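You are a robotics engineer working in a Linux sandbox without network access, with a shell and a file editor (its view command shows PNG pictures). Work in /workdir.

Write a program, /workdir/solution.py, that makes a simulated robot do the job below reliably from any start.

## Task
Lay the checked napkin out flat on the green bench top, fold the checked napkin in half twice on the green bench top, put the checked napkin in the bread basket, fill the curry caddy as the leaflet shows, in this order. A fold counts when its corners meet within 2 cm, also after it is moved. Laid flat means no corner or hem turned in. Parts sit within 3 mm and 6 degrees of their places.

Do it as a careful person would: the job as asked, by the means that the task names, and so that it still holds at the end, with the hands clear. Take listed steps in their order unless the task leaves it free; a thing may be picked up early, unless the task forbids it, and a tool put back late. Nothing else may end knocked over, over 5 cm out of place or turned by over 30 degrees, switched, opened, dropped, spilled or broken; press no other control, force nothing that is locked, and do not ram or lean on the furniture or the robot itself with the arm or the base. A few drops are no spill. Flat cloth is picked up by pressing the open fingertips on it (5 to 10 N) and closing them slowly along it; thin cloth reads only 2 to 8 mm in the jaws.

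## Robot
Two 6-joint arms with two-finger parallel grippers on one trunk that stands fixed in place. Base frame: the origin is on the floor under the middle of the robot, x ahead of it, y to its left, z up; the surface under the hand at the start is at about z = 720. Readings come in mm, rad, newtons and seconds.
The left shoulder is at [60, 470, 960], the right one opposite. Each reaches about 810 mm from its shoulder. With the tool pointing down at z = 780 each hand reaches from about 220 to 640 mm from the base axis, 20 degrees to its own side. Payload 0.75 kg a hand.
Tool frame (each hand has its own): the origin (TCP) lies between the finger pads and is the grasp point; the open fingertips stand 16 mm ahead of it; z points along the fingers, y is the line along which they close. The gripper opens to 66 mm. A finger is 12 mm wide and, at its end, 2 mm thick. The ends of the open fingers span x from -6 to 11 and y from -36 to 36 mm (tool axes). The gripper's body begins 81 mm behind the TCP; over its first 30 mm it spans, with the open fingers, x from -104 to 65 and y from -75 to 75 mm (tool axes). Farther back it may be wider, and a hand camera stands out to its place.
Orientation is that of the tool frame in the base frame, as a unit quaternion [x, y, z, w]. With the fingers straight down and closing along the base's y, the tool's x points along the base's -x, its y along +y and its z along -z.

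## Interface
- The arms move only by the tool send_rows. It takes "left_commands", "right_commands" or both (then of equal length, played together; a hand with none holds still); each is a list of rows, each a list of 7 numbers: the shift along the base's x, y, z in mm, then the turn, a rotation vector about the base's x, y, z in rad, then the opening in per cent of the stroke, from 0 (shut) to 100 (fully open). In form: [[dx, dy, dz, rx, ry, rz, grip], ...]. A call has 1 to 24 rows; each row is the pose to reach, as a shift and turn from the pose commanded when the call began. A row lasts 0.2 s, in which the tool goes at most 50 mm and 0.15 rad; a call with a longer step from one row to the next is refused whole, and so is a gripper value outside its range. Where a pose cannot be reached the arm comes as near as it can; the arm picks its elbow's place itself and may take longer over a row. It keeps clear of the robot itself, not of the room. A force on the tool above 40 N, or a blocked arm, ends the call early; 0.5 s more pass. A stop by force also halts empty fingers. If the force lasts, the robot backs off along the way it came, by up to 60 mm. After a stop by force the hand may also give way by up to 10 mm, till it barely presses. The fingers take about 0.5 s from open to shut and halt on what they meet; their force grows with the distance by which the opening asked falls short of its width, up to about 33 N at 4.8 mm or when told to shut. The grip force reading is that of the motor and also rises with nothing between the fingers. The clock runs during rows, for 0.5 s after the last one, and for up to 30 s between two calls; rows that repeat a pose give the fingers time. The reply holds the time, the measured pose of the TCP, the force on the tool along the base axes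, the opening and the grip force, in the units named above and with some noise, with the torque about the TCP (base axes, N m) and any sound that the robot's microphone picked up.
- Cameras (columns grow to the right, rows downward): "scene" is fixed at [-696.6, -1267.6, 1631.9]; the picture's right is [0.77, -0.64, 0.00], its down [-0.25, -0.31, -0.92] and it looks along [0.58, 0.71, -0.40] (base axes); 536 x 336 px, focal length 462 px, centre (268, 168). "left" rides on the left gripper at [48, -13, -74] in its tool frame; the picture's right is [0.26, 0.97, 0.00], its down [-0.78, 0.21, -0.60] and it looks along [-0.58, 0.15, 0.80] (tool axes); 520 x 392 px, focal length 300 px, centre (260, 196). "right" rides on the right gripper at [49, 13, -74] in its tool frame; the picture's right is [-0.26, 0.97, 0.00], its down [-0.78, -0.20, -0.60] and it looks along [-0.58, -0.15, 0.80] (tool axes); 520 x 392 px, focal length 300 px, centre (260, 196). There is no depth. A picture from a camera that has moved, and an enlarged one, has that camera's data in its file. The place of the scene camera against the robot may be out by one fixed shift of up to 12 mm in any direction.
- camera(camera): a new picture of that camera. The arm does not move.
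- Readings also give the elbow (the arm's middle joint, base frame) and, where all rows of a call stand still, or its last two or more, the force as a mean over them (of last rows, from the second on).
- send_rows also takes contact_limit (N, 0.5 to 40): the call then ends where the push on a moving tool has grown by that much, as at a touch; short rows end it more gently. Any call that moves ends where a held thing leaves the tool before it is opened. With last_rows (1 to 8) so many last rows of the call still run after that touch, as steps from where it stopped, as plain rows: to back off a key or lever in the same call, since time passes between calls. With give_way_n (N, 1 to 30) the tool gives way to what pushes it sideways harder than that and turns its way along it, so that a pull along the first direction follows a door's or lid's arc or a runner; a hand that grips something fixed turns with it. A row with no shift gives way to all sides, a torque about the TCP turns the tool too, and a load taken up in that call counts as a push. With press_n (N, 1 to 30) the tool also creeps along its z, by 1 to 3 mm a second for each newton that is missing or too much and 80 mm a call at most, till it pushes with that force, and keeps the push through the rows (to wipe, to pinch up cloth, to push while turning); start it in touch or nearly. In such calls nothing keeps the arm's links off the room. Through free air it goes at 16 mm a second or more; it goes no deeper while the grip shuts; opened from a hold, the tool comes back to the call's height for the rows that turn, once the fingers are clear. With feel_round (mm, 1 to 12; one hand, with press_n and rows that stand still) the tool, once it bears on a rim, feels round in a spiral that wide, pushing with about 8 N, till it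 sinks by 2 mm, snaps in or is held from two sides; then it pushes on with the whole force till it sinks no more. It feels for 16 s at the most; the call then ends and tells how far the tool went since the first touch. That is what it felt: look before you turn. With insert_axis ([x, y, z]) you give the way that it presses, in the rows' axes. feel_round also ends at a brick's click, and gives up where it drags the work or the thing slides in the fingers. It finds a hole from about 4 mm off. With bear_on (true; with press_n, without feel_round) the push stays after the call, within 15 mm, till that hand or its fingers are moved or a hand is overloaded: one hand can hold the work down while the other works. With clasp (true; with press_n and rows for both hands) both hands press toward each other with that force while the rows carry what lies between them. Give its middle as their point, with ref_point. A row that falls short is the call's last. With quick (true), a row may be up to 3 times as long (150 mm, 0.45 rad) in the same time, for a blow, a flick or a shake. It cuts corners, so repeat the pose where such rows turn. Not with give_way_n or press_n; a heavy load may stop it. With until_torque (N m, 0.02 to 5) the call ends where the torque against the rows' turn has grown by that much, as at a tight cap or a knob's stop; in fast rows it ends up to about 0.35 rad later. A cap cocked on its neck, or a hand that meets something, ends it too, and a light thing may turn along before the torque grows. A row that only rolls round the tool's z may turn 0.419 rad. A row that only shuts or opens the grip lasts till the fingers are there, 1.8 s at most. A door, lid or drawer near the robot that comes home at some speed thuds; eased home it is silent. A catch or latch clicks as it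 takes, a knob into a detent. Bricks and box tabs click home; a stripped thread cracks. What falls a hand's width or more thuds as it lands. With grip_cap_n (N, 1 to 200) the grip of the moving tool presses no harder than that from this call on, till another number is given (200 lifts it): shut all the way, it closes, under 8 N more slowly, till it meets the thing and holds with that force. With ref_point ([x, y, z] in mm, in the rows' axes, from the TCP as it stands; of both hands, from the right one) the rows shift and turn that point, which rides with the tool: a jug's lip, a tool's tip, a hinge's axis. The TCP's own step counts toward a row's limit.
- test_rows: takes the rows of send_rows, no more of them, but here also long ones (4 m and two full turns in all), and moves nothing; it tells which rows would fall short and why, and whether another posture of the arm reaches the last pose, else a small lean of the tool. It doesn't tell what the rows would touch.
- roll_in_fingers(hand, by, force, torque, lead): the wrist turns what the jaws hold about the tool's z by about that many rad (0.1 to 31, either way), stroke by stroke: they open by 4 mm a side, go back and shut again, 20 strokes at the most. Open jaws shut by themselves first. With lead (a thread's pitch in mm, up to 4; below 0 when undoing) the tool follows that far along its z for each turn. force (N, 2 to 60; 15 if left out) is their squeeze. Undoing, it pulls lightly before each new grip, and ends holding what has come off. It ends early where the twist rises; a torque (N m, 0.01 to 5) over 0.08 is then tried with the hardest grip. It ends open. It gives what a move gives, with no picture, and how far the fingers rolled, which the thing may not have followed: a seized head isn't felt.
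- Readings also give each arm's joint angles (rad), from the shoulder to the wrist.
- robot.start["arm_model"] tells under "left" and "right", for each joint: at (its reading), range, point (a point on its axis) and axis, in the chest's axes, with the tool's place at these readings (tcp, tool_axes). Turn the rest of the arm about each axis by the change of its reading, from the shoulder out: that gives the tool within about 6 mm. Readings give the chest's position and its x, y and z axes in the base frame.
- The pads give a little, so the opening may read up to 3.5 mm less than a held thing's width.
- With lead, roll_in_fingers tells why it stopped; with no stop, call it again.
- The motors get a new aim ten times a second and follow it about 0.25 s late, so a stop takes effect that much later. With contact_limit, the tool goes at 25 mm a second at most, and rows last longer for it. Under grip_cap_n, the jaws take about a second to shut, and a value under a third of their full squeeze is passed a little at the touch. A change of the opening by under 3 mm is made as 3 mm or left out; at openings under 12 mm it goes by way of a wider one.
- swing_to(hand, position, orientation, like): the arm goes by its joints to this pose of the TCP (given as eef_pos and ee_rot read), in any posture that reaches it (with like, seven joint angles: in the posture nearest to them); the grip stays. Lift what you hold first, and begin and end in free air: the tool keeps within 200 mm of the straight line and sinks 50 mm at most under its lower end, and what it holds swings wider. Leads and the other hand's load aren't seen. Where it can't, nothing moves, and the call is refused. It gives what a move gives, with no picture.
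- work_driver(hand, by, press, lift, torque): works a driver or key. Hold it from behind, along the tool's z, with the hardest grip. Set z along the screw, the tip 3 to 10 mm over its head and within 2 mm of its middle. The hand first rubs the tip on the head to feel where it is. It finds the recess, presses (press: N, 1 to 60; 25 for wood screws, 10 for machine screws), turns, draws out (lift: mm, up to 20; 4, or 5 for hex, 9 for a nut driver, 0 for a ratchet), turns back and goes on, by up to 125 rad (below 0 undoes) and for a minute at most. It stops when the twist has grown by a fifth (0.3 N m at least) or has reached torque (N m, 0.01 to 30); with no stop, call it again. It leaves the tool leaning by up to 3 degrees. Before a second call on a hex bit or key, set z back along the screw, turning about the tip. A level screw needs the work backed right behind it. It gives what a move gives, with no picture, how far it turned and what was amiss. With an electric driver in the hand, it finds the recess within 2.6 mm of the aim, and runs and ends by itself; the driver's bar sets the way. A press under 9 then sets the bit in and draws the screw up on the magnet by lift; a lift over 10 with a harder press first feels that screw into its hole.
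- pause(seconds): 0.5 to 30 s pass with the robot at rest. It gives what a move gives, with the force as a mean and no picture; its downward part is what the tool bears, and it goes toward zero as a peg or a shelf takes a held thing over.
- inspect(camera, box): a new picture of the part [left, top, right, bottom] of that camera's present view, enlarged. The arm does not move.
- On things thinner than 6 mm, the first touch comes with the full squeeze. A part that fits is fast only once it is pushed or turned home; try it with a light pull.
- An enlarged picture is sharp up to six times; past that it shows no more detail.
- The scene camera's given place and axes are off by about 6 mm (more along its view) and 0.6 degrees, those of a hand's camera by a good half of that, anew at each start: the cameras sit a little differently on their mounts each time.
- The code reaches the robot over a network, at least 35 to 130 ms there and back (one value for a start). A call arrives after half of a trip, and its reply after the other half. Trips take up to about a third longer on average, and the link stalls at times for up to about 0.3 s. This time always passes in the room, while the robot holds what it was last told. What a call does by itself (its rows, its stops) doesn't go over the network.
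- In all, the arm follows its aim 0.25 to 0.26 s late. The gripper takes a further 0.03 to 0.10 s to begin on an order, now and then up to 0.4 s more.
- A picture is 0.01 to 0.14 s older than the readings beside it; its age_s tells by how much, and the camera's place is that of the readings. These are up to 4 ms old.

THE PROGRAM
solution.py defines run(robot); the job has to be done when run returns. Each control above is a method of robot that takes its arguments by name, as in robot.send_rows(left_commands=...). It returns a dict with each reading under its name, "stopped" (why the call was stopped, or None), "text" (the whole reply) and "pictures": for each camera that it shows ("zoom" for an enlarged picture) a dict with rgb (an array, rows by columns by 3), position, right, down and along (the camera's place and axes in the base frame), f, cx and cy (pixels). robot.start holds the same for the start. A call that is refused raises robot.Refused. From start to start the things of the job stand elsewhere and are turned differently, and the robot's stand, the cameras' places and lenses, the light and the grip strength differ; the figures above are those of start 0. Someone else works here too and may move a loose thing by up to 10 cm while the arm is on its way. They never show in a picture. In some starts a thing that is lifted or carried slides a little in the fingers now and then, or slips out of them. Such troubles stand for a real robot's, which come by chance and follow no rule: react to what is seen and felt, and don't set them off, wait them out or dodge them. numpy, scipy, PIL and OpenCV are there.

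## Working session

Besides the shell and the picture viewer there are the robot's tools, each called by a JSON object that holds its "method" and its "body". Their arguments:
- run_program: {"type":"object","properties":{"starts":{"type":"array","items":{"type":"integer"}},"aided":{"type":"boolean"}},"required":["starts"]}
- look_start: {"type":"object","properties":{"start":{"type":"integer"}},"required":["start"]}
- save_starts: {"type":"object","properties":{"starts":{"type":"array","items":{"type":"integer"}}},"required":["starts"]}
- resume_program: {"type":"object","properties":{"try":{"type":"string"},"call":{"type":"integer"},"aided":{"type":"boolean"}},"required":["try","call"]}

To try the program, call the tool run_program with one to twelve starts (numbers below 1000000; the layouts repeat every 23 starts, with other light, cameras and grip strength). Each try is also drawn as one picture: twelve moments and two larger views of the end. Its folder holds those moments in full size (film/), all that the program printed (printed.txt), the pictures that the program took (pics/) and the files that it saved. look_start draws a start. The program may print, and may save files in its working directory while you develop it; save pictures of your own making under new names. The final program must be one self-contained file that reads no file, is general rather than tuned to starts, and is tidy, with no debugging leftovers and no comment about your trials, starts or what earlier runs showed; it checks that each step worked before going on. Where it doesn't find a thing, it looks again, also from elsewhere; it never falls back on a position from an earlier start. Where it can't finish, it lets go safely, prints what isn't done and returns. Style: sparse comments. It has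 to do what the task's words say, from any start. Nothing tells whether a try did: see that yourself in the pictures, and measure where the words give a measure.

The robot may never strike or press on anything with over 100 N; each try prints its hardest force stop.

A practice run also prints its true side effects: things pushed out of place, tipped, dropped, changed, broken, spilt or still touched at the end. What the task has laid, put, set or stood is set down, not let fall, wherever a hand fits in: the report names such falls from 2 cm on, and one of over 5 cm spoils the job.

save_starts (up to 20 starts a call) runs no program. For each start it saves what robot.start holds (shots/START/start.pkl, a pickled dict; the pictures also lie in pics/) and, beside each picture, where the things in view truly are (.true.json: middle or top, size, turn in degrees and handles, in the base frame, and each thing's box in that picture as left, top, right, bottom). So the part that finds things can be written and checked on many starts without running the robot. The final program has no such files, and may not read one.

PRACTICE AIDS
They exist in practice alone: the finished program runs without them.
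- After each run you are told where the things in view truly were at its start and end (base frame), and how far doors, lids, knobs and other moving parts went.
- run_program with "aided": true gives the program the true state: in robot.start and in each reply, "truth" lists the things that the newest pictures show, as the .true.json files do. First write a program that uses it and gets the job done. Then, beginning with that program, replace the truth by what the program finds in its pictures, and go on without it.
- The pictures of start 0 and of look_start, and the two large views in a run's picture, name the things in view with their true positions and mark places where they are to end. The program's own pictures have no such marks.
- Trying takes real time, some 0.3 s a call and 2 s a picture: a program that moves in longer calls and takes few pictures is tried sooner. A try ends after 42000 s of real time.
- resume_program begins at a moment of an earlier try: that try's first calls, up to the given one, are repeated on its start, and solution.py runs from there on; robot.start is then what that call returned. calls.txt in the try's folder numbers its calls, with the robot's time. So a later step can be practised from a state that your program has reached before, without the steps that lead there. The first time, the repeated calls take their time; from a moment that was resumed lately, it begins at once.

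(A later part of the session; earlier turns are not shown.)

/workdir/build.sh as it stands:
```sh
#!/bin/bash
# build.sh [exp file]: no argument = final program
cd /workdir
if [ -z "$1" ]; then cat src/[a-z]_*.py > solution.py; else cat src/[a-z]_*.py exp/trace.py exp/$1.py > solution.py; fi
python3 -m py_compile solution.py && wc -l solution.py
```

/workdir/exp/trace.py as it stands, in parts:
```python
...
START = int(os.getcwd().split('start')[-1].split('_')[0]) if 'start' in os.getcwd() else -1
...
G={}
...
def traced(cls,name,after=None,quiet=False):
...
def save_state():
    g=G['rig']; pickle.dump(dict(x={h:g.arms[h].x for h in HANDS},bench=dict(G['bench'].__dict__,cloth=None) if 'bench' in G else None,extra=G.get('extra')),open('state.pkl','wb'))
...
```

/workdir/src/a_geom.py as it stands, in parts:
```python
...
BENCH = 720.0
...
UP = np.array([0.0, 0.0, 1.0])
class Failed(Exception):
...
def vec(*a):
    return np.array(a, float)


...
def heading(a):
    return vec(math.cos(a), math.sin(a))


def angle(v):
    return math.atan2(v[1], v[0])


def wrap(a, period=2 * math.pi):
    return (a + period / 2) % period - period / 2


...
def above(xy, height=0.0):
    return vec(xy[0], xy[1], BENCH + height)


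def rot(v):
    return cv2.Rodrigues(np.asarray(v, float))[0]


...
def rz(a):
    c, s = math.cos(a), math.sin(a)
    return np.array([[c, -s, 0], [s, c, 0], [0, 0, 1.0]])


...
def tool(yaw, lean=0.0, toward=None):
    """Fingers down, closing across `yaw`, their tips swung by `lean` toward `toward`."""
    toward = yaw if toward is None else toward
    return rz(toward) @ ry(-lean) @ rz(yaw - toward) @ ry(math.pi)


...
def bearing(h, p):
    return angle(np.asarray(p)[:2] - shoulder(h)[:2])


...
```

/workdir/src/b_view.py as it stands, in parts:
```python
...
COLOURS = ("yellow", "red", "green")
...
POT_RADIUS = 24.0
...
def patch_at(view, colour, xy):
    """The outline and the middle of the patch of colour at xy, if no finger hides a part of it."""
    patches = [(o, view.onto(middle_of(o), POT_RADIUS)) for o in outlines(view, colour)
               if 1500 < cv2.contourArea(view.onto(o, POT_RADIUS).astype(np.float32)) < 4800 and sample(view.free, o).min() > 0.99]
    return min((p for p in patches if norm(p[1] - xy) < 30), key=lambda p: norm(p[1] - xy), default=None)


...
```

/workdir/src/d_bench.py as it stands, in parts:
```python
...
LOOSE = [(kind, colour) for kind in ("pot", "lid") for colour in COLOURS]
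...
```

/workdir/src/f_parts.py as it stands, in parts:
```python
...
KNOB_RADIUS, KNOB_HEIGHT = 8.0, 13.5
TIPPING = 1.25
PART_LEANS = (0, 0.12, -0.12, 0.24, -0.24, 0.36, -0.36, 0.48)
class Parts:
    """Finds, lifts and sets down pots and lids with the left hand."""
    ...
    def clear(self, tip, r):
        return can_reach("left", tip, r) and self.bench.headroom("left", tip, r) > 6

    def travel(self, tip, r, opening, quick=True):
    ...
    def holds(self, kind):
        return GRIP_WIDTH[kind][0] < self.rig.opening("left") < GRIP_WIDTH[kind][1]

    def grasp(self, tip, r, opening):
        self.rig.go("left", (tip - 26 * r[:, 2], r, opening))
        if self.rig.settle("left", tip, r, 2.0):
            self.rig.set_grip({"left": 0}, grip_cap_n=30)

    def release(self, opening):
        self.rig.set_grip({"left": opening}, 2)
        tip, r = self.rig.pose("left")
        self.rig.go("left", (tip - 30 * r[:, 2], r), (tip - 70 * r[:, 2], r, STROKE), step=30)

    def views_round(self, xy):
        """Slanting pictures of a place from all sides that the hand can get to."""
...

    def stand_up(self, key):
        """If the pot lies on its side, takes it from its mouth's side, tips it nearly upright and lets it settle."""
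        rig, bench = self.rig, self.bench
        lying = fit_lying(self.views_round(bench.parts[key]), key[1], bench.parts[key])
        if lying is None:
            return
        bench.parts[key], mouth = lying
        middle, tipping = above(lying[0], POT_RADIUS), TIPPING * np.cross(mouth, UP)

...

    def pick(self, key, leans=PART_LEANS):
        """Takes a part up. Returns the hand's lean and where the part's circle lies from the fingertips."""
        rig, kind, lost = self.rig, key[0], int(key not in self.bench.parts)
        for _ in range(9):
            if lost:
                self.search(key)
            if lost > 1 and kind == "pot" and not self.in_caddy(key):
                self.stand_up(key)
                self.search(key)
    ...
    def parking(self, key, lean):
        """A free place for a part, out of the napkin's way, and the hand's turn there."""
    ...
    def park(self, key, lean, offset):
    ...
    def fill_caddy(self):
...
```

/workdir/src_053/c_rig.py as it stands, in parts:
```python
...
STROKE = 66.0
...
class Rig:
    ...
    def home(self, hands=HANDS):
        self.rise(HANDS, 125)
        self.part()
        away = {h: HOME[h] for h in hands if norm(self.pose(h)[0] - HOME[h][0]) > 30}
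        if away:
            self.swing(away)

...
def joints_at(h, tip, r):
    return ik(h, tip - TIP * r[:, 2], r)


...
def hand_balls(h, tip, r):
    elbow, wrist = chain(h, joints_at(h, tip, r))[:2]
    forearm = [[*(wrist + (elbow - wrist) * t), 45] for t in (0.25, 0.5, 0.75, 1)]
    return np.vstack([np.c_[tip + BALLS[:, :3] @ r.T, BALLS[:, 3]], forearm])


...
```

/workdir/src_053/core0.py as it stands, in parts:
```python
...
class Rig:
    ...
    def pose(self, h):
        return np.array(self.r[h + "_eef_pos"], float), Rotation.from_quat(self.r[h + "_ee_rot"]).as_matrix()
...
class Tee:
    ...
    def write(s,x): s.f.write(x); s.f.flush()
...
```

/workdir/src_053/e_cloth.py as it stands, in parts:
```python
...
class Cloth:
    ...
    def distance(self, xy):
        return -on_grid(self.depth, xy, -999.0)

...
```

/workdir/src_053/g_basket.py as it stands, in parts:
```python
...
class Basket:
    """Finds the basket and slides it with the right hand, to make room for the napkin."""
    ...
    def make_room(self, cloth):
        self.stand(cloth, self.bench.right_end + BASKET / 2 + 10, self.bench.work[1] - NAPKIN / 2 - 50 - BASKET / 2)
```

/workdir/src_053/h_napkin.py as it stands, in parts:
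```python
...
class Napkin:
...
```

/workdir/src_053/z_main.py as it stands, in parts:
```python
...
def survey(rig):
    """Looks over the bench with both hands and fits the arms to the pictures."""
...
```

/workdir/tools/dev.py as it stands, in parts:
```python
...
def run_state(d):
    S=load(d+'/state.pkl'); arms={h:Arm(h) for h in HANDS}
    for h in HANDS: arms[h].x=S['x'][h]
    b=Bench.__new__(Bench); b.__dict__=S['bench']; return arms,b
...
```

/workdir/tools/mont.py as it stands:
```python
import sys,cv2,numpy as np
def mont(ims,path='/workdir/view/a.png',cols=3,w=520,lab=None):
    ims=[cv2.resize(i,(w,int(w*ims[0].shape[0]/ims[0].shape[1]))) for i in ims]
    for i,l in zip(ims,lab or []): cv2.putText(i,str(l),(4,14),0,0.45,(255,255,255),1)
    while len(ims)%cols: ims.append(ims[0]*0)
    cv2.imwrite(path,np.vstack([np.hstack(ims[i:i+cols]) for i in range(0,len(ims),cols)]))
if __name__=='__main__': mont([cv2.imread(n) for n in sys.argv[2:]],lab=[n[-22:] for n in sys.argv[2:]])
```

```bash
cd /workdir; cat src/h_napkin.py
```

```text
# ---------------------------------------------------------------- holding the napkin

WIDE, NARROW = 288.0, 110.0
LEANS = sorted(np.arange(-0.3, 0.56, 0.05), key=abs)
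# a row each: how far the press is taken back, the rise and the opening
PINCHING = ((0, 0, 49), (0, 0, 38), (0, 0, 27), (0.6, 0, 27), (1, 4, 27), (1, 6, 27))
SCOOP_TILT = -0.72
# a row each: how far the lower finger is past the edge, its height and the opening
SCOOPING = ((6, 1.5, 46), (1, 1.5, 40), (-4, 1.5, 33), (-9, 1.5, 26), (-13, 1.5, 20), (-16, 1.5, 14), (-16, 1.5, 14), (-18, 5, 0), (-18, 5, 0))
# a row each: how far the hands are short of their goal, their height and their tilt
SPREAD_FLING = ((55, 337, 0), (123, 304, -0.2), (242, 289, -0.4), (242, 349, -0.4), (181, 284, -0.3), (198, 150, -0.1),
                (75, 114, 0.25), (65, 62, 0.4))
SPREAD_LANDING = ((28, 34, 0.6), (40, 12, 0.54), (0, 6, 0))
FOLD_FLING = ((31, 189, -0.15), (158, 173, -0.3), (151, 186, -0.3), (139, 58, -0.25), (71, 88, -0.25), (60, 56, -0.25))
FOLD_LANDING = ((45, 44, -0.3), (20, 26, -0.35), (0, 12, -0.4))
CROSS_FLING = tuple((short, height, -0.85) for short, height, _ in FOLD_FLING)
CROSS_LANDING = ((45, 44, -0.7), (20, 26, -0.7), (0, 12, -0.55))
# the most that the jaws read when empty, and with a clean ridge of one layer, of two, and of two at their fold
EMPTY, ONE_LAYER, TWO_LAYERS, FOLDED_LAYERS = 0.7, 2.15, 3.0, 5.2


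class Slipped(Exception):
    """The cloth is not in the jaws of the hold given."""


def other_hand(h):
    return HANDS[1 - HANDS.index(h)]


def handy(h, tip, r, spare=0.0):
    """Whether a pose is in reach without turning the wrist over, with the hand's body off the bench."""
    return (can_reach(h, tip, r, spare) and abs(joints_at(h, tip, r)[3]) < 1.6
            and hand_balls(h, tip, r)[:9, 2].min() > BENCH + 42)


class Hold:
    """One hand or both, set to pinch at their spots (xy, facing) and from then on moved as one.

    The jaws close along `facing`. Tilt swings the tips that way, lean swings them toward the other hand,
    and a hand that is `turned` has its camera on the inner side."""

    def __init__(self, rig, spots, turned=()):
        self.rig, self.spots, self.turned = rig, spots, turned
        self.hands = list(spots)
        self.floor = {h: 0.0 for h in spots}
        self.leans = self.leans_for(spots)
        first, last = spots[self.hands[0]], spots[self.hands[-1]]
        self.middle, self.facing, self.gap = between(first[0], last[0]) if len(spots) == 2 else (*first, 0.0)

    def pose(self, h, xy, facing, height, lean, tilt=0.0):
        inward = SIDE[h] * math.pi / 2
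        r = rz(facing) @ ry(-tilt) @ tool(inward + math.pi * (h in self.turned), lean, inward)
        return above(xy, height + self.floor[h] + 7 * abs(math.sin(lean))), r

    def leans_for(self, *places):
        """The least leans at which the hands reach their spots at all these places and stay clear of each other."""
        def fits(h, lean):
            return all(handy(h, *self.pose(h, *spots[h], z, lean), 0.05) for spots in places for z in (0, 70))

        leans = {h: next((a for a in LEANS if fits(h, a)), None) for h in self.hands}
        if None in leans.values():
            return None
        while len(leans) == 2 and hands_apart(*[self.pose(h, *places[0][h], 0, leans[h]) for h in HANDS]) < 20:
            free = [h for h in HANDS if leans[h] < 0.53 - 0.1 * (h in self.turned) and fits(h, leans[h] + 0.05)]
            if not free:
                return None
            leans[min(free, key=leans.get)] += 0.05
        return leans

    def poses(self, middle, height, facing=0.0, tilt=0.0):
        """The hands' poses at a stop, tilted or leant otherwise where they would not reach it."""
        changes = sorted(itertools.product(np.arange(-0.9, 0.81, 0.05), np.arange(0, 0.6, 0.1)),
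                         key=lambda c: abs(c[0] - tilt) + 2 * c[1])
        spots, out = side_by_side(middle, facing, self.gap), {}
        for h, lean in self.leans.items():
            poses = (self.pose(h, *spots[h], height, lean + more, a) for a, more in [(tilt, 0)] + changes)
            out[h] = next((p for p in poses if handy(h, *p, 0.03)), self.pose(h, *spots[h], height, lean))
        return out

    def holding(self):
        return [h for h in self.hands if self.rig.opening(h) > EMPTY]

    def check(self):
        if self.holding() != self.hands:
            raise Slipped(self)

    def carry(self, *stops, **options):
        """Goes through stops of (middle, height, facing, tilt)."""
        poses = [self.poses(*stop) for stop in stops]
        self.middle, _, self.facing = (*stops[-1], 0.0)[:3]
        self.rig.move({h: [p[h] for p in poses] for h in self.hands}, **options)
        self.check()

    def span(self):
        return norm(self.rig.pose("left")[0] - self.rig.pose("right")[0])

    def stretch(self, stop, most):
        """Draws the hands apart till the cloth between them is taut."""
        self.gap += 8
        self.carry(stop)
        if self.span() > self.gap - 6 and self.gap < most:
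            self.gap = most
            self.carry(stop, step=5, contact_limit=5)
        self.gap = self.span()

    def over(self, h, height, opening, apart=0.0):
        xy, facing = self.spots[h]
        return (*self.pose(h, xy + unit(xy - self.middle) * apart, facing, height, self.leans[h]), opening)

    def approach(self, opening, cloth=None):
        """Brings the fingertips over their spots; on a smooth cloth they aim by its checks."""
        rig = self.rig
        if not self.leans:
            raise Failed("the napkin is out of reach")
        ready = {h: self.over(h, 110, opening, 45) for h in self.hands}
        ready = {h: pose if can_reach(h, *pose[:2]) else self.over(h, 90, opening) for h, pose in ready.items()}
        ready.update({h: HOME[h] for h in HANDS if h not in ready})
        if not rig.swing(ready):
            rig.home()
            rig.swing(ready)
        rig.move({h: [self.over(h, z, opening) for z in (60, 35)] for h in self.hands})
        if cloth:
            self.spots = {h: (xy + cloth.weave_shift(rig.look(h), xy, facing), facing) for h, (xy, facing) in self.spots.items()}
            rig.move({h: [self.over(h, 26, opening)] for h in self.hands})

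    def touch_down(self, hands, force, opening):
        self.rig.move({h: [self.over(h, z, opening) for z in (17, 8, 4)] for h in hands})
        self.rig.press(hands, force)
        for h in hands:
            self.floor[h] = np.clip(self.rig.pose(h)[0][2] - self.over(h, 2, opening)[0][2], -7, 7)

    def level(self, hands):
        """Rocks the pressed hands till both fingertips of each bear."""
        axes = {h: vec(*perp(heading(self.spots[h][1])), 0) for h in hands}
        for _ in range(7):
            moments = {h: self.rig.moment(h) @ axes[h] for h in hands}
            steps = {h: np.r_[0, 0, 0, math.copysign(0.0042, m) * axes[h]] for h, m in moments.items() if abs(m) > 0.19}
            if not steps:
                break
            self.rig.nudge(steps)

    def shut_at(self, heights):
        rig = self.rig
        for _ in range(4):
            off = {h: z - rig.pose(h)[0][2] for h, z in heights.items()}
            steps = {h: vec(0, 0, up, 0, 0, 0) for h, up in off.items() if abs(up) > 1}
            if not steps:
                break
            rig.nudge(steps)
        rig.set_grip({h: 0 for h in heights}, 2)

    def gather(self, rise):
        """Draws up a ridge between the pressed fingertips and shuts on it off the bench, so that no more cloth is crushed in."""
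        heights = {h: self.rig.pose(h)[0][2] + rise for h in self.hands}
        self.rig.ease(self.hands, PINCHING, grip_cap_n=200)
        self.shut_at(heights)

    def pinch(self, cloth=None, thickest=STROKE):
        """Pinches the cloth. A hand that misses takes hold again lower down, one that gets too much, higher up."""
        rig = self.rig
        self.approach(PINCH, cloth)
        self.touch_down(self.hands, 12, PINCH)
        self.level(self.hands)
        self.gather(7)
        for _ in range(2):
            heights = {h: rig.pose(h)[0][2] + math.copysign(3.5, rig.opening(h) - EMPTY)
                       for h in self.hands if not EMPTY < rig.opening(h) < thickest}
            if heights:
                rig.set_grip({h: PINCHING[-1][2] for h in heights})
                self.shut_at(heights)

    def pinch_double(self, cloth):
        """Pinches two layers. The left hand, at their fold, begins, so that the ridge starts in both."""
        self.approach(PINCH, cloth)
        self.touch_down(["left"], 14, PINCH)
        self.level(["left"])
        self.rig.set_grip({"left": PINCH - 10}, 2)
        self.touch_down(["right"], 14, PINCH - 5)
        self.level(["right"])
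        self.gather(5)

    def lift(self):
        self.check()
        self.rig.lift(self.hands, 25)

    def scoop(self):
        """Takes a folded edge from beyond it: one finger slides under the fold as the other comes down on it."""
        (h, (edge, facing)), = self.spots.items()
        self.leans = {h: 0.0}

        def at(past, height, opening):
            xy = edge + heading(facing) * (past - opening / 2 * math.cos(SCOOP_TILT))
            return (*self.pose(h, xy, facing, height - opening / 2 * math.sin(SCOOP_TILT), self.leans[h], SCOOP_TILT), opening)

        self.rig.swing({h: at(40, 100, 46), "left": HOME["left"]})
        self.rig.move({h: [at(25, 35, 46), at(16, 12, 46), at(12, 3, 46)]}, step=25)
        self.rig.move({h: [at(*row) for row in SCOOPING]}, grip_cap_n=200)
        self.check()

    def fling(self, end, facing, way, path, landing):
        """Swings the hanging cloth out and comes down while it trails, so that its free end cannot fold under."""
        stops = [(end - way * heading(facing) * d, z, facing, way * tilt) for d, z, tilt in path + landing]
        self.carry(stops[0], step=24)
        self.rig.robot.pause(seconds=1.5)
        poses = [self.poses(*stop) for stop in stops[1:len(path)]]
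        self.rig.follow({h: [(*p[h], 0) for p in poses] for h in self.hands}, quick=True)
        self.check()
        self.carry(*stops[len(path):], step=19)

    def iron(self, way):
        """Lays the pinched ridge out again: the finger behind stays where it is and the other draws the cloth."""
        steps = ((7, 14), (14.5, 26), (22, 38), (30, 50), (36, 56), (42, 56))
        self.rig.press(self.hands, 10)
        self.rig.send({h: [[*(way * d * heading(self.facing)), 0, 0, 0, 0, w * 100 / STROKE] for d, w in steps] for h in self.hands})
        self.rig.lift(self.hands, 100)

    def wipe(self, h, shift):
        """Holds the cloth down with the other hand and strokes it lightly with this one."""
        self.approach(0)
        self.touch_down([other_hand(h)], 15, 0)
        self.touch_down([h], 3, 0)
        self.rig.send({h: [[*(shift * t), 0, 0, 0, 0, 0] for t in np.linspace(0.1, 1, 10)]}, press_n=2, **DOWN)
        self.rig.lift(self.hands, 100)

    def topple(self):
        """Opens the jaws a little and tips the ridge over ahead as they leave."""
        self.rig.set_grip({h: 22 for h in self.hands})
        away = self.poses(self.middle + 12 * heading(self.facing), 36, self.facing, -0.3), self.poses(self.middle, 105, self.facing)
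        self.rig.move({h: [p[h] for p in away] for h in self.hands}, step=22)

    def slide(self, middle, facing, stretch=0.0):
        """Presses two fingertips or two shut hands on the cloth and draws it to a new place."""
        stops = [side_by_side(self.middle + (middle - self.middle) * t, self.facing + (facing - self.facing) * t,
                              self.gap + stretch * t) for t in np.linspace(0.1, 1, 10)]
        self.leans = self.leans_for(self.spots, stops[-1])
        opening = 0 if self.gap else PINCH
        self.approach(opening)
        self.touch_down(self.hands, 9, opening)
        self.rig.send({h: [[*(s[h][0] - self.spots[h][0]), 0, 0, 0, s[h][1] - self.facing, opening * 100 / STROKE] for s in stops]
                       for h in self.hands})
        self.rig.lift(self.hands, 100)


# ---------------------------------------------------------------- the napkin's part of the job

PATIENCE = 2400.0
# a stop each: how far the hand is past the basket's middle, its height and its tilt
STOWING = ((-165, 72, -0.65), (-100, 84, -0.65), (-40, 76, -0.6), (25, 58, -0.5), (86, 40, -0.25), (70, 16, -0.2))


class Napkin:
    def __init__(self, rig, bench, parts, basket):
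        self.rig, self.bench, self.parts, self.basket = rig, bench, parts, basket
        self.work = bench.work
        self.chance = np.random.default_rng(0)
        self.steps_done = 0
        self.laid_toward, self.widest, self.stalled = 0, 0.0, 0
        self.smoothed = False
        self.fold_facing = QUARTER_PLACE[2]

    def look(self):
        """Sees the napkin from above, from more than one place if a finger hides part of it."""
        rig, bench = self.rig, self.bench
        rig.rise(HANDS, 100)
        rig.part()
        views, cloth = [], None
        for shift in ((0, 0), (0, 200), (0, -150), (-120, 0)):
            aim = self.work + shift if cloth is None or not cloth.found else cloth.middle + 0.6 * (cloth.hidden - cloth.middle)
            aim = np.clip(aim, self.work - (120, 200), self.work + (120, 220))
            goals = {"left": viewpoint("left", aim, 560, (1.6, 1.3), 0.85), "right": HOME["right"]}
            if not rig.swing(goals):
                rig.swing(goals, quick=False)
            whole = rig.look("left")
            bench.note(whole)
            views += [rig.look("left", [70, 65, 410, 321]), whole]
            cloth = Cloth(views, bench)
            if cloth.found and cloth.hidden is None:
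                break
        if not cloth.found:
            raise Failed("the napkin was not found")
        bench.cloth = cloth
        return cloth

    def drop(self):
        """Lowers whatever cloth the hands still hold and lets it go."""
        rig = self.rig
        holding = [h for h in HANDS if rig.grip[h] < 10 and rig.opening(h) > EMPTY]
        if holding:
            rig.move({h: [(above(p, 12 if box_distance(p[:2], self.bench.basket, BASKET / 2) > 30 else 42), r)]
                      for h in holding for p, r in [rig.pose(h)]}, step=30)
        rig.set_grip({h: max(rig.grip[h], 45) for h in HANDS})

    def has_room(self, hold):
        """Whether the hands reach their spots and stay off the walls, the leaflet and the basket's rim."""
        bench = self.bench
        return bool(hold.leans) and all(
            bench.headroom(h, *hold.pose(h, xy, facing, 0, hold.leans[h])) > 8
            and abs(box_distance(xy + np.outer((-36, 0, 36), heading(facing)), bench.basket, BASKET_WALL)).min() > 18
            for h, (xy, facing) in hold.spots.items())

    def one_hand(self, spots, facings):
        """A hold for one hand at the first of these spots where there is room."""
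        for xy, facing in zip(spots[:60], facings):
            for h in sorted(HANDS, key=lambda h: norm(shoulder(h)[:2] - xy)):
                hold = Hold(self.rig, {h: (xy, wrap(facing, math.pi))})
                if self.has_room(hold):
                    return hold
        return None

    def middle_hold(self, cloth, toward):
        deep = np.minimum(cloth.depth, 50)[cloth.mask] - 0.1 * np.linalg.norm(cloth.points - toward, axis=1)
        hold = self.one_hand(cloth.points[np.argsort(-deep)[::25]], itertools.cycle((0, 0.7, -0.7)))
        if not hold:
            raise Failed("the napkin is out of reach")
        return hold

    # ------------------------------------------------------------ making room

    def in_the_way(self, cloth):
        parts = self.bench.parts
        return [k for k in LOOSE if k in parts and (self.bench.to_work(parts[k]) < 65 or cloth.distance(parts[k]) < 45)]

    def pull(self, cloth, goal):
        """Draws the napkin along the bench by its middle."""
        hold = self.middle_hold(cloth, goal)
        hold.pinch()
        hold.lift()
        hold.carry((hold.middle + goal - cloth.middle, 35, hold.facing), step=25)
        self.drop()

    def make_room(self, cloth):
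        """Clears the work place of pots and lids, first drawing the napkin off any that it touches or hides."""
        parts = self.bench.parts
        for turn in range(5):
            missing = [k for k in LOOSE if k not in parts]
            touching = [parts[k] for k in LOOSE if k in parts and cloth.distance(parts[k]) < 33]
            if (missing or touching) and turn < 2:
                away = unit(cloth.middle - np.mean(touching, 0)) if touching else vec(0.4, -0.9)
                self.pull(cloth, np.clip(cloth.middle + 90 * away, self.work - 60, self.work + 60))
            elif self.in_the_way(cloth):
                self.rig.home(["right"])
                for key in self.in_the_way(cloth):
                    self.parts.move_aside(key)
            else:
                break
            cloth = self.look()
        return cloth

    # ------------------------------------------------------------ laying it flat

    def hem_hold(self, cloth, whim, widest):
        """A hold to lift the napkin by, far apart on one hem with little cloth outside it, and that hem's side."""
        edge, inward, flat, hem = cloth.holds()
        spot = edge + HEM_INSET * inward
        i, j = [k.ravel() for k in np.indices((len(edge),) * 2)]
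        line = spot[i] - spot[j]
        gap = np.linalg.norm(line, axis=1)
        keep = (gap > 115) & (gap < widest) & (line[:, 1] > -0.4 * gap)
        i, j, gap, ahead = i[keep], j[keep], gap[keep], line[keep, ::-1] * vec(1, -1) / gap[keep, None]
        square = [(inward[k] * ahead).sum(1) for k in (i, j)]
        keep = (square[0] * square[1] > 0) & (np.minimum(abs(square[0]), abs(square[1])) > 0.45)
        i, j, gap, ahead, out = i[keep], j[keep], gap[keep], ahead[keep], -np.sign(square[0][keep])
        points = cloth.points[::1 + len(cloth.points) // 250]
        outside = ((points @ ahead.T - (spot[i] * ahead).sum(1)) * out > HEM_INSET + 6).mean(0)
        worth = (0.3 + hem + 0.2 * flat) * np.exp(whim * np.cos(np.arctan2(*inward.T) + self.chance.uniform(0, 7)))
        score = gap ** 1.5 * np.sqrt(worth[i] * worth[j] * abs(square[0] * square[1])[keep]) * (1 - 3 * outside)
        # the edge that hung lowest is the likeliest to be a true hem
        score *= 1 - 0.7 * (ahead[:, 0] * out * self.laid_toward > 0.7)
        failed = set()
        for k in np.argsort(-score):
            spots = {h: (spot[n], angle(-inward[n] * out[k])) for h, n in zip(HANDS, (i[k], j[k]))}
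            tried = [("left", i[k], out[k]), ("right", j[k], out[k]), (i[k] // 3, j[k] // 3)]
            if score[k] < 0 or len(failed) > 400:
                break
            if failed.intersection(tried):
                continue
            alone = [t for t in tried[:2] if not self.has_room(Hold(self.rig, {t[0]: spots[t[0]]}))]
            hold = None if alone else Hold(self.rig, spots)
            if hold and self.has_room(hold):
                return hold, out[k]
            failed.update(alone or tried[2:])
        return None

    def end_hold(self, cloth):
        """A hold for one hand at a part of the napkin that stands out, and that part's side."""
        edge, inward, _, hem = cloth.holds()
        order = np.argsort(-np.linalg.norm(edge - cloth.middle, axis=1) - 40 * hem - self.chance.uniform(0, 40, len(edge)))
        hold = self.one_hand((edge + HEM_INSET * inward)[order], np.arctan2(*inward[order].T[::-1]))
        hold = hold or self.middle_hold(cloth, self.work)
        return hold, math.copysign(1, (hold.middle - cloth.middle) @ heading(hold.facing))

    def laying_place(self, hold, way):
        """Where the hands end when they draw the napkin ahead (way 1) or toward the robot, and where it first hangs."""
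        x = max(self.work[0] + 96, 500) if way > 0 else self.work[0] - 90
        y = self.work[1] if len(hold.hands) == 2 else -80 * SIDE[hold.hands[0]]
        return vec(x, y), vec(np.clip(x, 330, 420), y)

    def hang(self, hold, way):
        place = self.laying_place(hold, way)[1]
        hold.carry(*[(hold.middle + (place - hold.middle) * t, z, hold.facing * (1 - t))
                     for t, z in ((0.12, 85), (0.35, 150), (0.7, 240), (0.9, 300), (1, 335))], step=36)
        if len(hold.hands) == 2:
            hold.stretch((place, 335), 330)

    def lay(self, hold, way):
        end, place = self.laying_place(hold, way)
        hold.leans = hold.leans_for(side_by_side(end + vec(42, 0) if way > 0 else place, 0.0, hold.gap)) or hold.leans
        hold.fling(end, 0.0, way, SPREAD_FLING, SPREAD_LANDING)
        hold.iron(way)
        self.laid_toward = way

    def unfold(self, cloth):
        """Spreads the napkin once more; the longer that has not helped, the more the hold is varied."""
        self.stalled = 0 if cloth.area > self.widest + 0.05 else self.stalled + 1
        self.widest = max(self.widest, cloth.area)
        doubled = self.widest < 0.65
        if cloth.area < self.widest - 0.25:
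            self.widest, self.stalled = cloth.area, 0
        widest = self.chance.uniform(140, 220) if doubled and self.stalled == 2 else 330
        plan = None if doubled and self.stalled > 3 else self.hem_hold(cloth, min(0.15 * self.stalled, 0.5), widest)
        if not plan:
            plan, self.widest = self.end_hold(cloth), 0.0
        hold, way = plan
        hold.pinch(cloth if cloth.area > 0.85 else None, ONE_LAYER + 0.1 if doubled else STROKE)
        hold.lift()
        self.hang(hold, way)
        # a corner that smoothing does not bring out is turned under, so the napkin is turned over
        self.lay(hold, -way if self.smoothed and cloth.area > 0.94 and cloth.bite() > CORNER_GAP else way)
        self.smoothed = False

    def smooth_corner(self, cloth):
        """Strokes out the corner that is most turned in, if the rest lies well, and tells whether it did."""
        corners = cloth.corners()
        gaps = cloth.distance(corners)
        k, flap = gaps.argmax(), math.sqrt(2) * gaps.max()
        if self.smoothed or cloth.area < 0.94 or cloth.lengths()[1] < NAPKIN - 10 or not 14 < flap < 75:
            return False
        self.smoothed = True
        inward, along = sorted([unit(corners[k - n] - corners[k]) for n in (1, 3)], key=lambda u: abs(u[1]))
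        h = "left" if along[1] < 0 else "right"
        ends = {h: corners[k] + (flap + 26) * along + (0.7 * flap + 4) * inward,
                other_hand(h): corners[k] + 290 * along + (0.7 * flap + 30) * inward}
        facing = between(ends["left"], ends["right"])[1]
        hold = Hold(self.rig, {g: (ends[g], facing) for g in HANDS})
        shift = unit(ends[h] - ends[other_hand(h)]) * (flap + 40)
        hold.leans = hold.leans_for(hold.spots, {**hold.spots, h: (ends[h] + shift, facing)})
        if not self.has_room(hold):
            return False
        hold.wipe(h, shift)
        return True

    def save(self, hold):
        """After a slip, lays out what still hangs from one hand rather than letting it sink in a heap."""
        rig = self.rig
        for h in hold.holding():
            tip = rig.pose(h)[0]
            if tip[2] > BENCH + 140 and not hold.turned:
                rig.part()
                rig.swing({other_hand(h): HOME[other_hand(h)]}, quick=False)
                hold.hands, hold.leans = [h], {h: hold.leans[h]}
                hold.middle, hold.gap = rig.pose(h)[0][:2], 0.0
                with contextlib.suppress(Slipped):
                    hold.carry((hold.middle, 335, hold.facing))
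                    self.lay(hold, -1)
        self.drop()

    # ------------------------------------------------------------ folding and stowing

    def take_midline(self, hold, is_clean):
        """Lifts the pinched line, or lays the ridge out again if it is not clean."""
        if is_clean:
            hold.lift()
        else:
            self.rig.move({h: [hold.over(h, 4, 0)] for h in HANDS})
            hold.iron(0)
        return is_clean

    def first_fold(self, cloth):
        """Lifts the middle line, so that the halves hang together, and lays them down with their fold ahead."""
        hold = Hold(self.rig, cloth.midline(wrap(cloth.turn(), math.pi / 2), WIDE))
        start, facing = hold.middle, hold.facing
        hold.pinch(cloth)
        if not self.take_midline(hold, all(EMPTY < self.rig.opening(h) < TWO_LAYERS for h in HANDS)):
            return
        hold.carry((start, 110, facing), (start, 190, facing), step=30)
        hold.stretch((start, 190, facing), WIDE + 12)
        hold.fling(vec(500, self.work[1]), 0.0, 1, FOLD_FLING, FOLD_LANDING)
        hold.topple()

    def second_fold(self, cloth):
        """Folds it across in the same way, toward the basket, after sliding it to where both hands can work."""
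        across = wrap(cloth.turn() + math.pi / 2, math.pi)
        hold = Hold(self.rig, cloth.midline(across - math.pi / 2, NARROW), ["left"])
        start, facing = hold.middle, hold.facing
        flat = Hold(self.rig, side_by_side(start, across, 230))
        if not hold.leans or max(hold.leans.values()) > 0.42:
            flat.slide(HALF_PLACE[:2], HALF_PLACE[2], 6)
            return
        hold.pinch_double(cloth)
        fold, hems = map(self.rig.opening, ("left", "right"))
        if not self.take_midline(hold, ONE_LAYER < fold < FOLDED_LAYERS and ONE_LAYER < hems < TWO_LAYERS):
            flat.slide(HALF_PLACE[:2], HALF_PLACE[2], 15)
            return
        end, turn = QUARTER_PLACE[:2], QUARTER_PLACE[2]
        self.fold_facing = turn
        hold.carry((start, 110, facing), (start, 180, facing), step=24)
        hold.carry(*[(start + (end - start) * t, 190, facing + (turn - facing) * t) for t in (0.25, 0.5, 0.75)], step=24, turn=0.09)
        hold.fling(end, turn, 1, CROSS_FLING, CROSS_LANDING)
        hold.topple()

    def slide_folded(self, start, goal, turn):
        Hold(self.rig, {"left": (start, -turn / 2)}).slide(goal, turn / 2)

    def stow(self, cloth):
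        """Slides the folded napkin square before the basket, takes it by its second fold and draws it over the rim."""
        self.basket.stand(cloth, self.bench.right_end + 185, -265)
        centre, turn = self.bench.basket[:2], wrap(self.bench.basket[2], math.pi / 2) - math.pi / 2
        self.fold_facing += wrap(cloth.turn() - self.fold_facing, math.pi / 2)
        start, facing, ahead = cloth.corners().mean(0), self.fold_facing, heading(turn)
        before = centre - ahead * max(345, 50 - centre[1])
        if abs(turn - facing) > 0.15 or norm(start - before) > 22:
            self.slide_folded(start, before, turn - facing)
            self.fold_facing = turn
            return False
        hold = Hold(self.rig, {"right": (start + cloth.reach(start, heading(facing)) * heading(facing), facing)})
        hold.scoop()
        hold.carry((hold.middle + 15 * ahead, 30, turn, -0.6), *[(centre + d * ahead, z, turn, tilt) for d, z, tilt in STOWING], step=16)
        hold.topple()
        return True

    def is_stowed(self):
        """Whether the napkin lies folded in the basket; if it has stayed on the rim, it is first slid in."""
        for slides_left in (2, 1, 0):
            basket = self.basket.find()
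            cloth = Cloth([self.rig.look("right")], self.bench, height=9.0)
            if not cloth.found:
                break
            if cloth.is_folded(NAPKIN / 2, 22) and box_distance(cloth.outline, basket, BASKET / 2).max() < 0:
                return True
            short = basket[:2] - cloth.middle
            if not (slides_left and 10 < norm(short) < 80):
                break
            start = cloth.middle + 0.3 * short
            Hold(self.rig, {"right": (start, 0.0)}).slide(start + 1.2 * short, 0.0)
        return False

    def next_step(self):
        """Looks how the napkin lies and goes on from there; a spoilt fold is laid out flat again."""
        cloth = self.look()
        if not self.steps_done and (not self.laid_toward or self.in_the_way(cloth)):
            self.basket.make_room(cloth)
            cloth = self.make_room(cloth)
        if cloth.is_flat():
            self.steps_done, self.widest, self.smoothed = 1, 0.0, False
            self.first_fold(cloth)
        elif self.steps_done and cloth.is_folded(NAPKIN):
            self.steps_done = 2
            self.second_fold(cloth)
        elif self.steps_done > 1 and cloth.is_folded(NAPKIN / 2):
            self.steps_done = 3
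            self.steps_done += self.stow(cloth) and self.is_stowed()
        else:
            self.steps_done = 0
            if not self.smooth_corner(cloth):
                self.unfold(cloth)

    def put_away(self):
        troubles = 0
        while self.steps_done < 4:
            if self.rig.time() > PATIENCE + 100 * self.steps_done:
                raise Failed("the napkin would not lie as it should")
            try:
                self.next_step()
            except Slipped as slip:
                self.save(*slip.args)
            except (Failed, self.rig.robot.Refused):
                troubles += 1
                if troubles > 4:
                    raise
                self.rig.let_go()
                self.steps_done = 0
        self.bench.cloth = None
```

```bash
cd /workdir; cat > exp/t24.py <<'E'
traced(Parts,'stand_up',lambda s,a,r:pt('after',a[0]))
_fl=fit_lying
def fit_lying(views,colour,xy):
    r=_fl(views,colour,xy); print('LYING views',len(views),sum(patch_at(v,colour,xy) is not None for v in views),r and (r[0],round(math.degrees(angle(r[1])))),'#%d'%G['spy'].n); pt('true',('pot',colour)); return r
def pt(tag,key):
    for n,t in G['spy'].T.items():
        w=n.split()
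        if (w[-1],w[0])==tuple(key): print('   ',tag,t['centre'],t.get('yaw'),t.get('tilt'))
def body(rig):
    G['bench']=bench=survey(rig); spy=G['spy']; print('survey t=%.0f'%spy.t,len(bench.parts),bench.front,bench.work,bench.basket); save_state(); G['limit']=520
    parts=Parts(rig,bench); nap=Napkin(rig,bench,parts,Basket(rig,bench)); cloth=nap.look()
    if any(k not in bench.parts or cloth.distance(bench.parts[k])<33 for k in LOOSE): nap.make_room(cloth)
    rig.home(['right'])
    key=('pot',COLOURS[START%3]); rng=np.random.default_rng(START)
    lean,off=parts.pick(key); keep=bench.parts[key]; bench.parts[key]=vec(450,300); xy,_=parts.parking(key,lean); bench.parts[key]=keep
    for yaw in bearing('left',xy)+rng.uniform(-2.4,2.4,60):
        r=tool(yaw,lean+1.1); tip=above(xy,42)-r@off
        if lean<0.2 and parts.clear(tip,r) and parts.clear(tip+60*UP,r):
            parts.travel(above(tip,125),r,0,quick=False); rig.go('left',(tip,r),step=25); parts.release(STROKE); print('LAID mouth',round(math.degrees(wrap(yaw+math.pi,2*math.pi))),xy); bench.parts[key]=xy; break
    else: parts.park(key,lean,off)
    LOOSE.remove(key); LOOSE.insert(0,key)
    parts.fill_caddy(); rig.home(); print('DONE')
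E
./build.sh t24; timeout 250 python3 tools/mock.py 8 2>&1 | tail -n 5; grep -n -E "LAID|LYING|stand_up|Error|Trace|END|DONE" /tmp/mock_start8/log.txt | head; tail -n 5 /tmp/mock_start8/log.txt | cut -c1-200
cat > /tmp/d4.py <<'E'
exec(open('/workdir/tools/dev.py').read())
d='/workdir/runs/053_start29'; arms,b=run_state(d)
class R:
    def __init__(s): s.arms=arms
    def look(s,h): return None
    def go(s,*a,**k): return True
    def touch(s,*a): pass
    def opening(s,h): return 46
P=Parts(R(),b); P.travel=lambda *a,**k:None; P.grasp=P.release=lambda *a:None; patch_at=lambda *a:None
for xy in (vec(260,450),vec(320,300),vec(420,250),vec(450,550),vec(560,400),vec(620,300),vec(300,600)):
    out=[]
    for a in np.arange(0,6.28,.524):
        fit_lying=lambda *k:(xy,np.r_[heading(a),0]); b.parts['pot','red']=xy
        try: P.stand_up(('pot','red')); out.append('+')
        except Failed: out.append('.')
    print(xy,len(P.views_round(xy)),''.join(out))
E
python3 /tmp/d4.py
```

```text
2234 solution.py
MOCK near limit left [599.  505.8 734.8] [-0.2  1.2  0.6  0.3  1.6  0.8] ['stand_up', 'grasp', 'settle', 'go', 'move']
MOCK near limit left [602.4 497.9 745.3] [-0.2  1.2  0.6  0.3  1.6  0.8] ['stand_up', 'grasp', 'settle', 'go', 'move']
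MOCK near limit left [602.4 497.9 745.3] [-0.2  1.2  0.6  0.3  1.6  0.8] ['w', 'pick', 'w', 'stand_up', 'grasp']
EXCEPTION
mock time 157.29999999999998
7:LYING views 3 2 (array([589.4, 487.8]), 63) #37
9:  stand_up #31-51 t=43 ((pot green)) -> None
14:LYING views 4 4 (array([320.6, 316.3]), 80) #71
16:  stand_up #63-81 t=75 ((pot green)) -> None
21:LYING views 3 2 (array([589.4, 487.8]), 63) #99
23:  stand_up #93-113 t=111 ((pot green)) -> None
28:LYING views 3 2 (array([589.3, 487.8]), 63) #133
30:  stand_up #127-147 t=149 ((pot green)) -> None
34:Traceback (most recent call last):
47:END t=157 real 33
           ~^^^^^^^^^^^^^
  File "solution.py", line 1284, in pick
    raise Failed("the %s %s could not be lifted" % key[::-1])
Failed: the green pot could not be lifted
END t=157 real 33
[260. 450.] 4 .+++.....+++
[320. 300.] 4 +++++.++++++
[420. 250.] 4 +++++.++++++
[450. 550.] 3 ++++++..++++
[560. 400.] 4 ...++++++...
[620. 300.] 4 ............
[300. 600.] 2 ............
```

```bash
cd /workdir; python3 - <<'E'
F='src/f_parts.py'
s=open(F).read(); a=s.index('    def stand_up(self'); b=s.index('    def pick(self')
s=s[:a]+'''    def righting(self, key, xy, mouth):
        """The pot's middle and the hand's turn along a way that tips a lying pot nearly upright, or None."""
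        def fits(middle, r):
            tip = middle + 8 * r[:, 2]
            return self.clear(tip, r) and hand_balls("left", tip, r)[:9, 2].min() > BENCH + 38

        tipping, share = TIPPING * np.cross(mouth, UP), np.linspace(0, 1, 5)
        for place, lean, flip in itertools.product((xy, self.parking(key, 0)[0]), (0.6, 0.75, 0.45, 0.3, 0.15, 0), (0, math.pi)):
            r = tool(angle(mouth) + flip, -lean, angle(mouth))
            for turn in sorted(np.arange(-3, 3.1, 0.5), key=abs) if fits(above(xy, POT_RADIUS), r) else ():
                way = [(above(xy + (place - xy) * t, 100), rz(turn * t) @ rot(t * tipping) @ r) for t in share]
                way = [(above(xy, POT_RADIUS), r), *way, (above(place, POT_RADIUS + 8), way[-1][1])]
                if all(fits(*w) for w in way[::-1]) and abs(np.diff([joints_at("left", *w) for w in way], axis=0)).max() < 1.2:
                    return way
        return None

    def stand_up(self, key):
        """If the pot lies on its side, takes it from its mouth's side, tips it up and lets it settle on its bottom."""
        rig, bench = self.rig, self.bench
        lying = fit_lying(self.views_round(bench.parts[key]), key[1], bench.parts[key])
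        if lying is None:
            return
        way = self.righting(key, *lying)
        if way is None:
            raise Failed("the %s pot has fallen over out of reach" % key[1])
        middle, r = way[0]
        self.travel(middle - 120 * r[:, 2], r, STROKE)
        rig.go("left", (middle - 60 * r[:, 2], r))
        patch = patch_at(rig.look("left"), key[1], middle[:2])
        self.grasp((above(patch[1], POT_RADIUS) if patch else middle) + 8 * r[:, 2], r, STROKE)
        if self.holds("pot") and rig.go("left", *[(middle + 8 * r[:, 2], r) for middle, r in way[1:]], step=30):
            rig.touch(["left"], 3)
        bench.parts[key] = rig.pose("left")[0][:2]
        self.release(STROKE)

'''+s[b:]
s=s.replace('TIPPING = 1.25','# how far a fallen pot is tipped up before it is let go\nTIPPING = 1.17')
open(F,'w').write(s)
E
sed -i 's/def opening(s,h): return 46/def opening(s,h): return 46\n    def pose(s,h): return (vec(0,0,0),)/' /tmp/d4.py; time python3 /tmp/d4.py; ./build.sh t24; timeout 250 python3 tools/mock.py 8 2>&1 | tail -n 2; tail -n 2 /tmp/mock_start8/log.txt
```

```text
[260. 450.] 4 ++++.....+++
[320. 300.] 4 +++++.++++++
[420. 250.] 4 +++++.++++++
[450. 550.] 3 ++++++++++++
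[560. 400.] 4 ...+++++++..
[620. 300.] 4 ............
[300. 600.] 2 ......+.....
2239 solution.py
EXCEPTION
mock time 150.20000000000002
Failed: the green pot could not be lifted
END t=150 real 26
real	0m5.393s
user	0m5.493s
sys	0m0.092s
```

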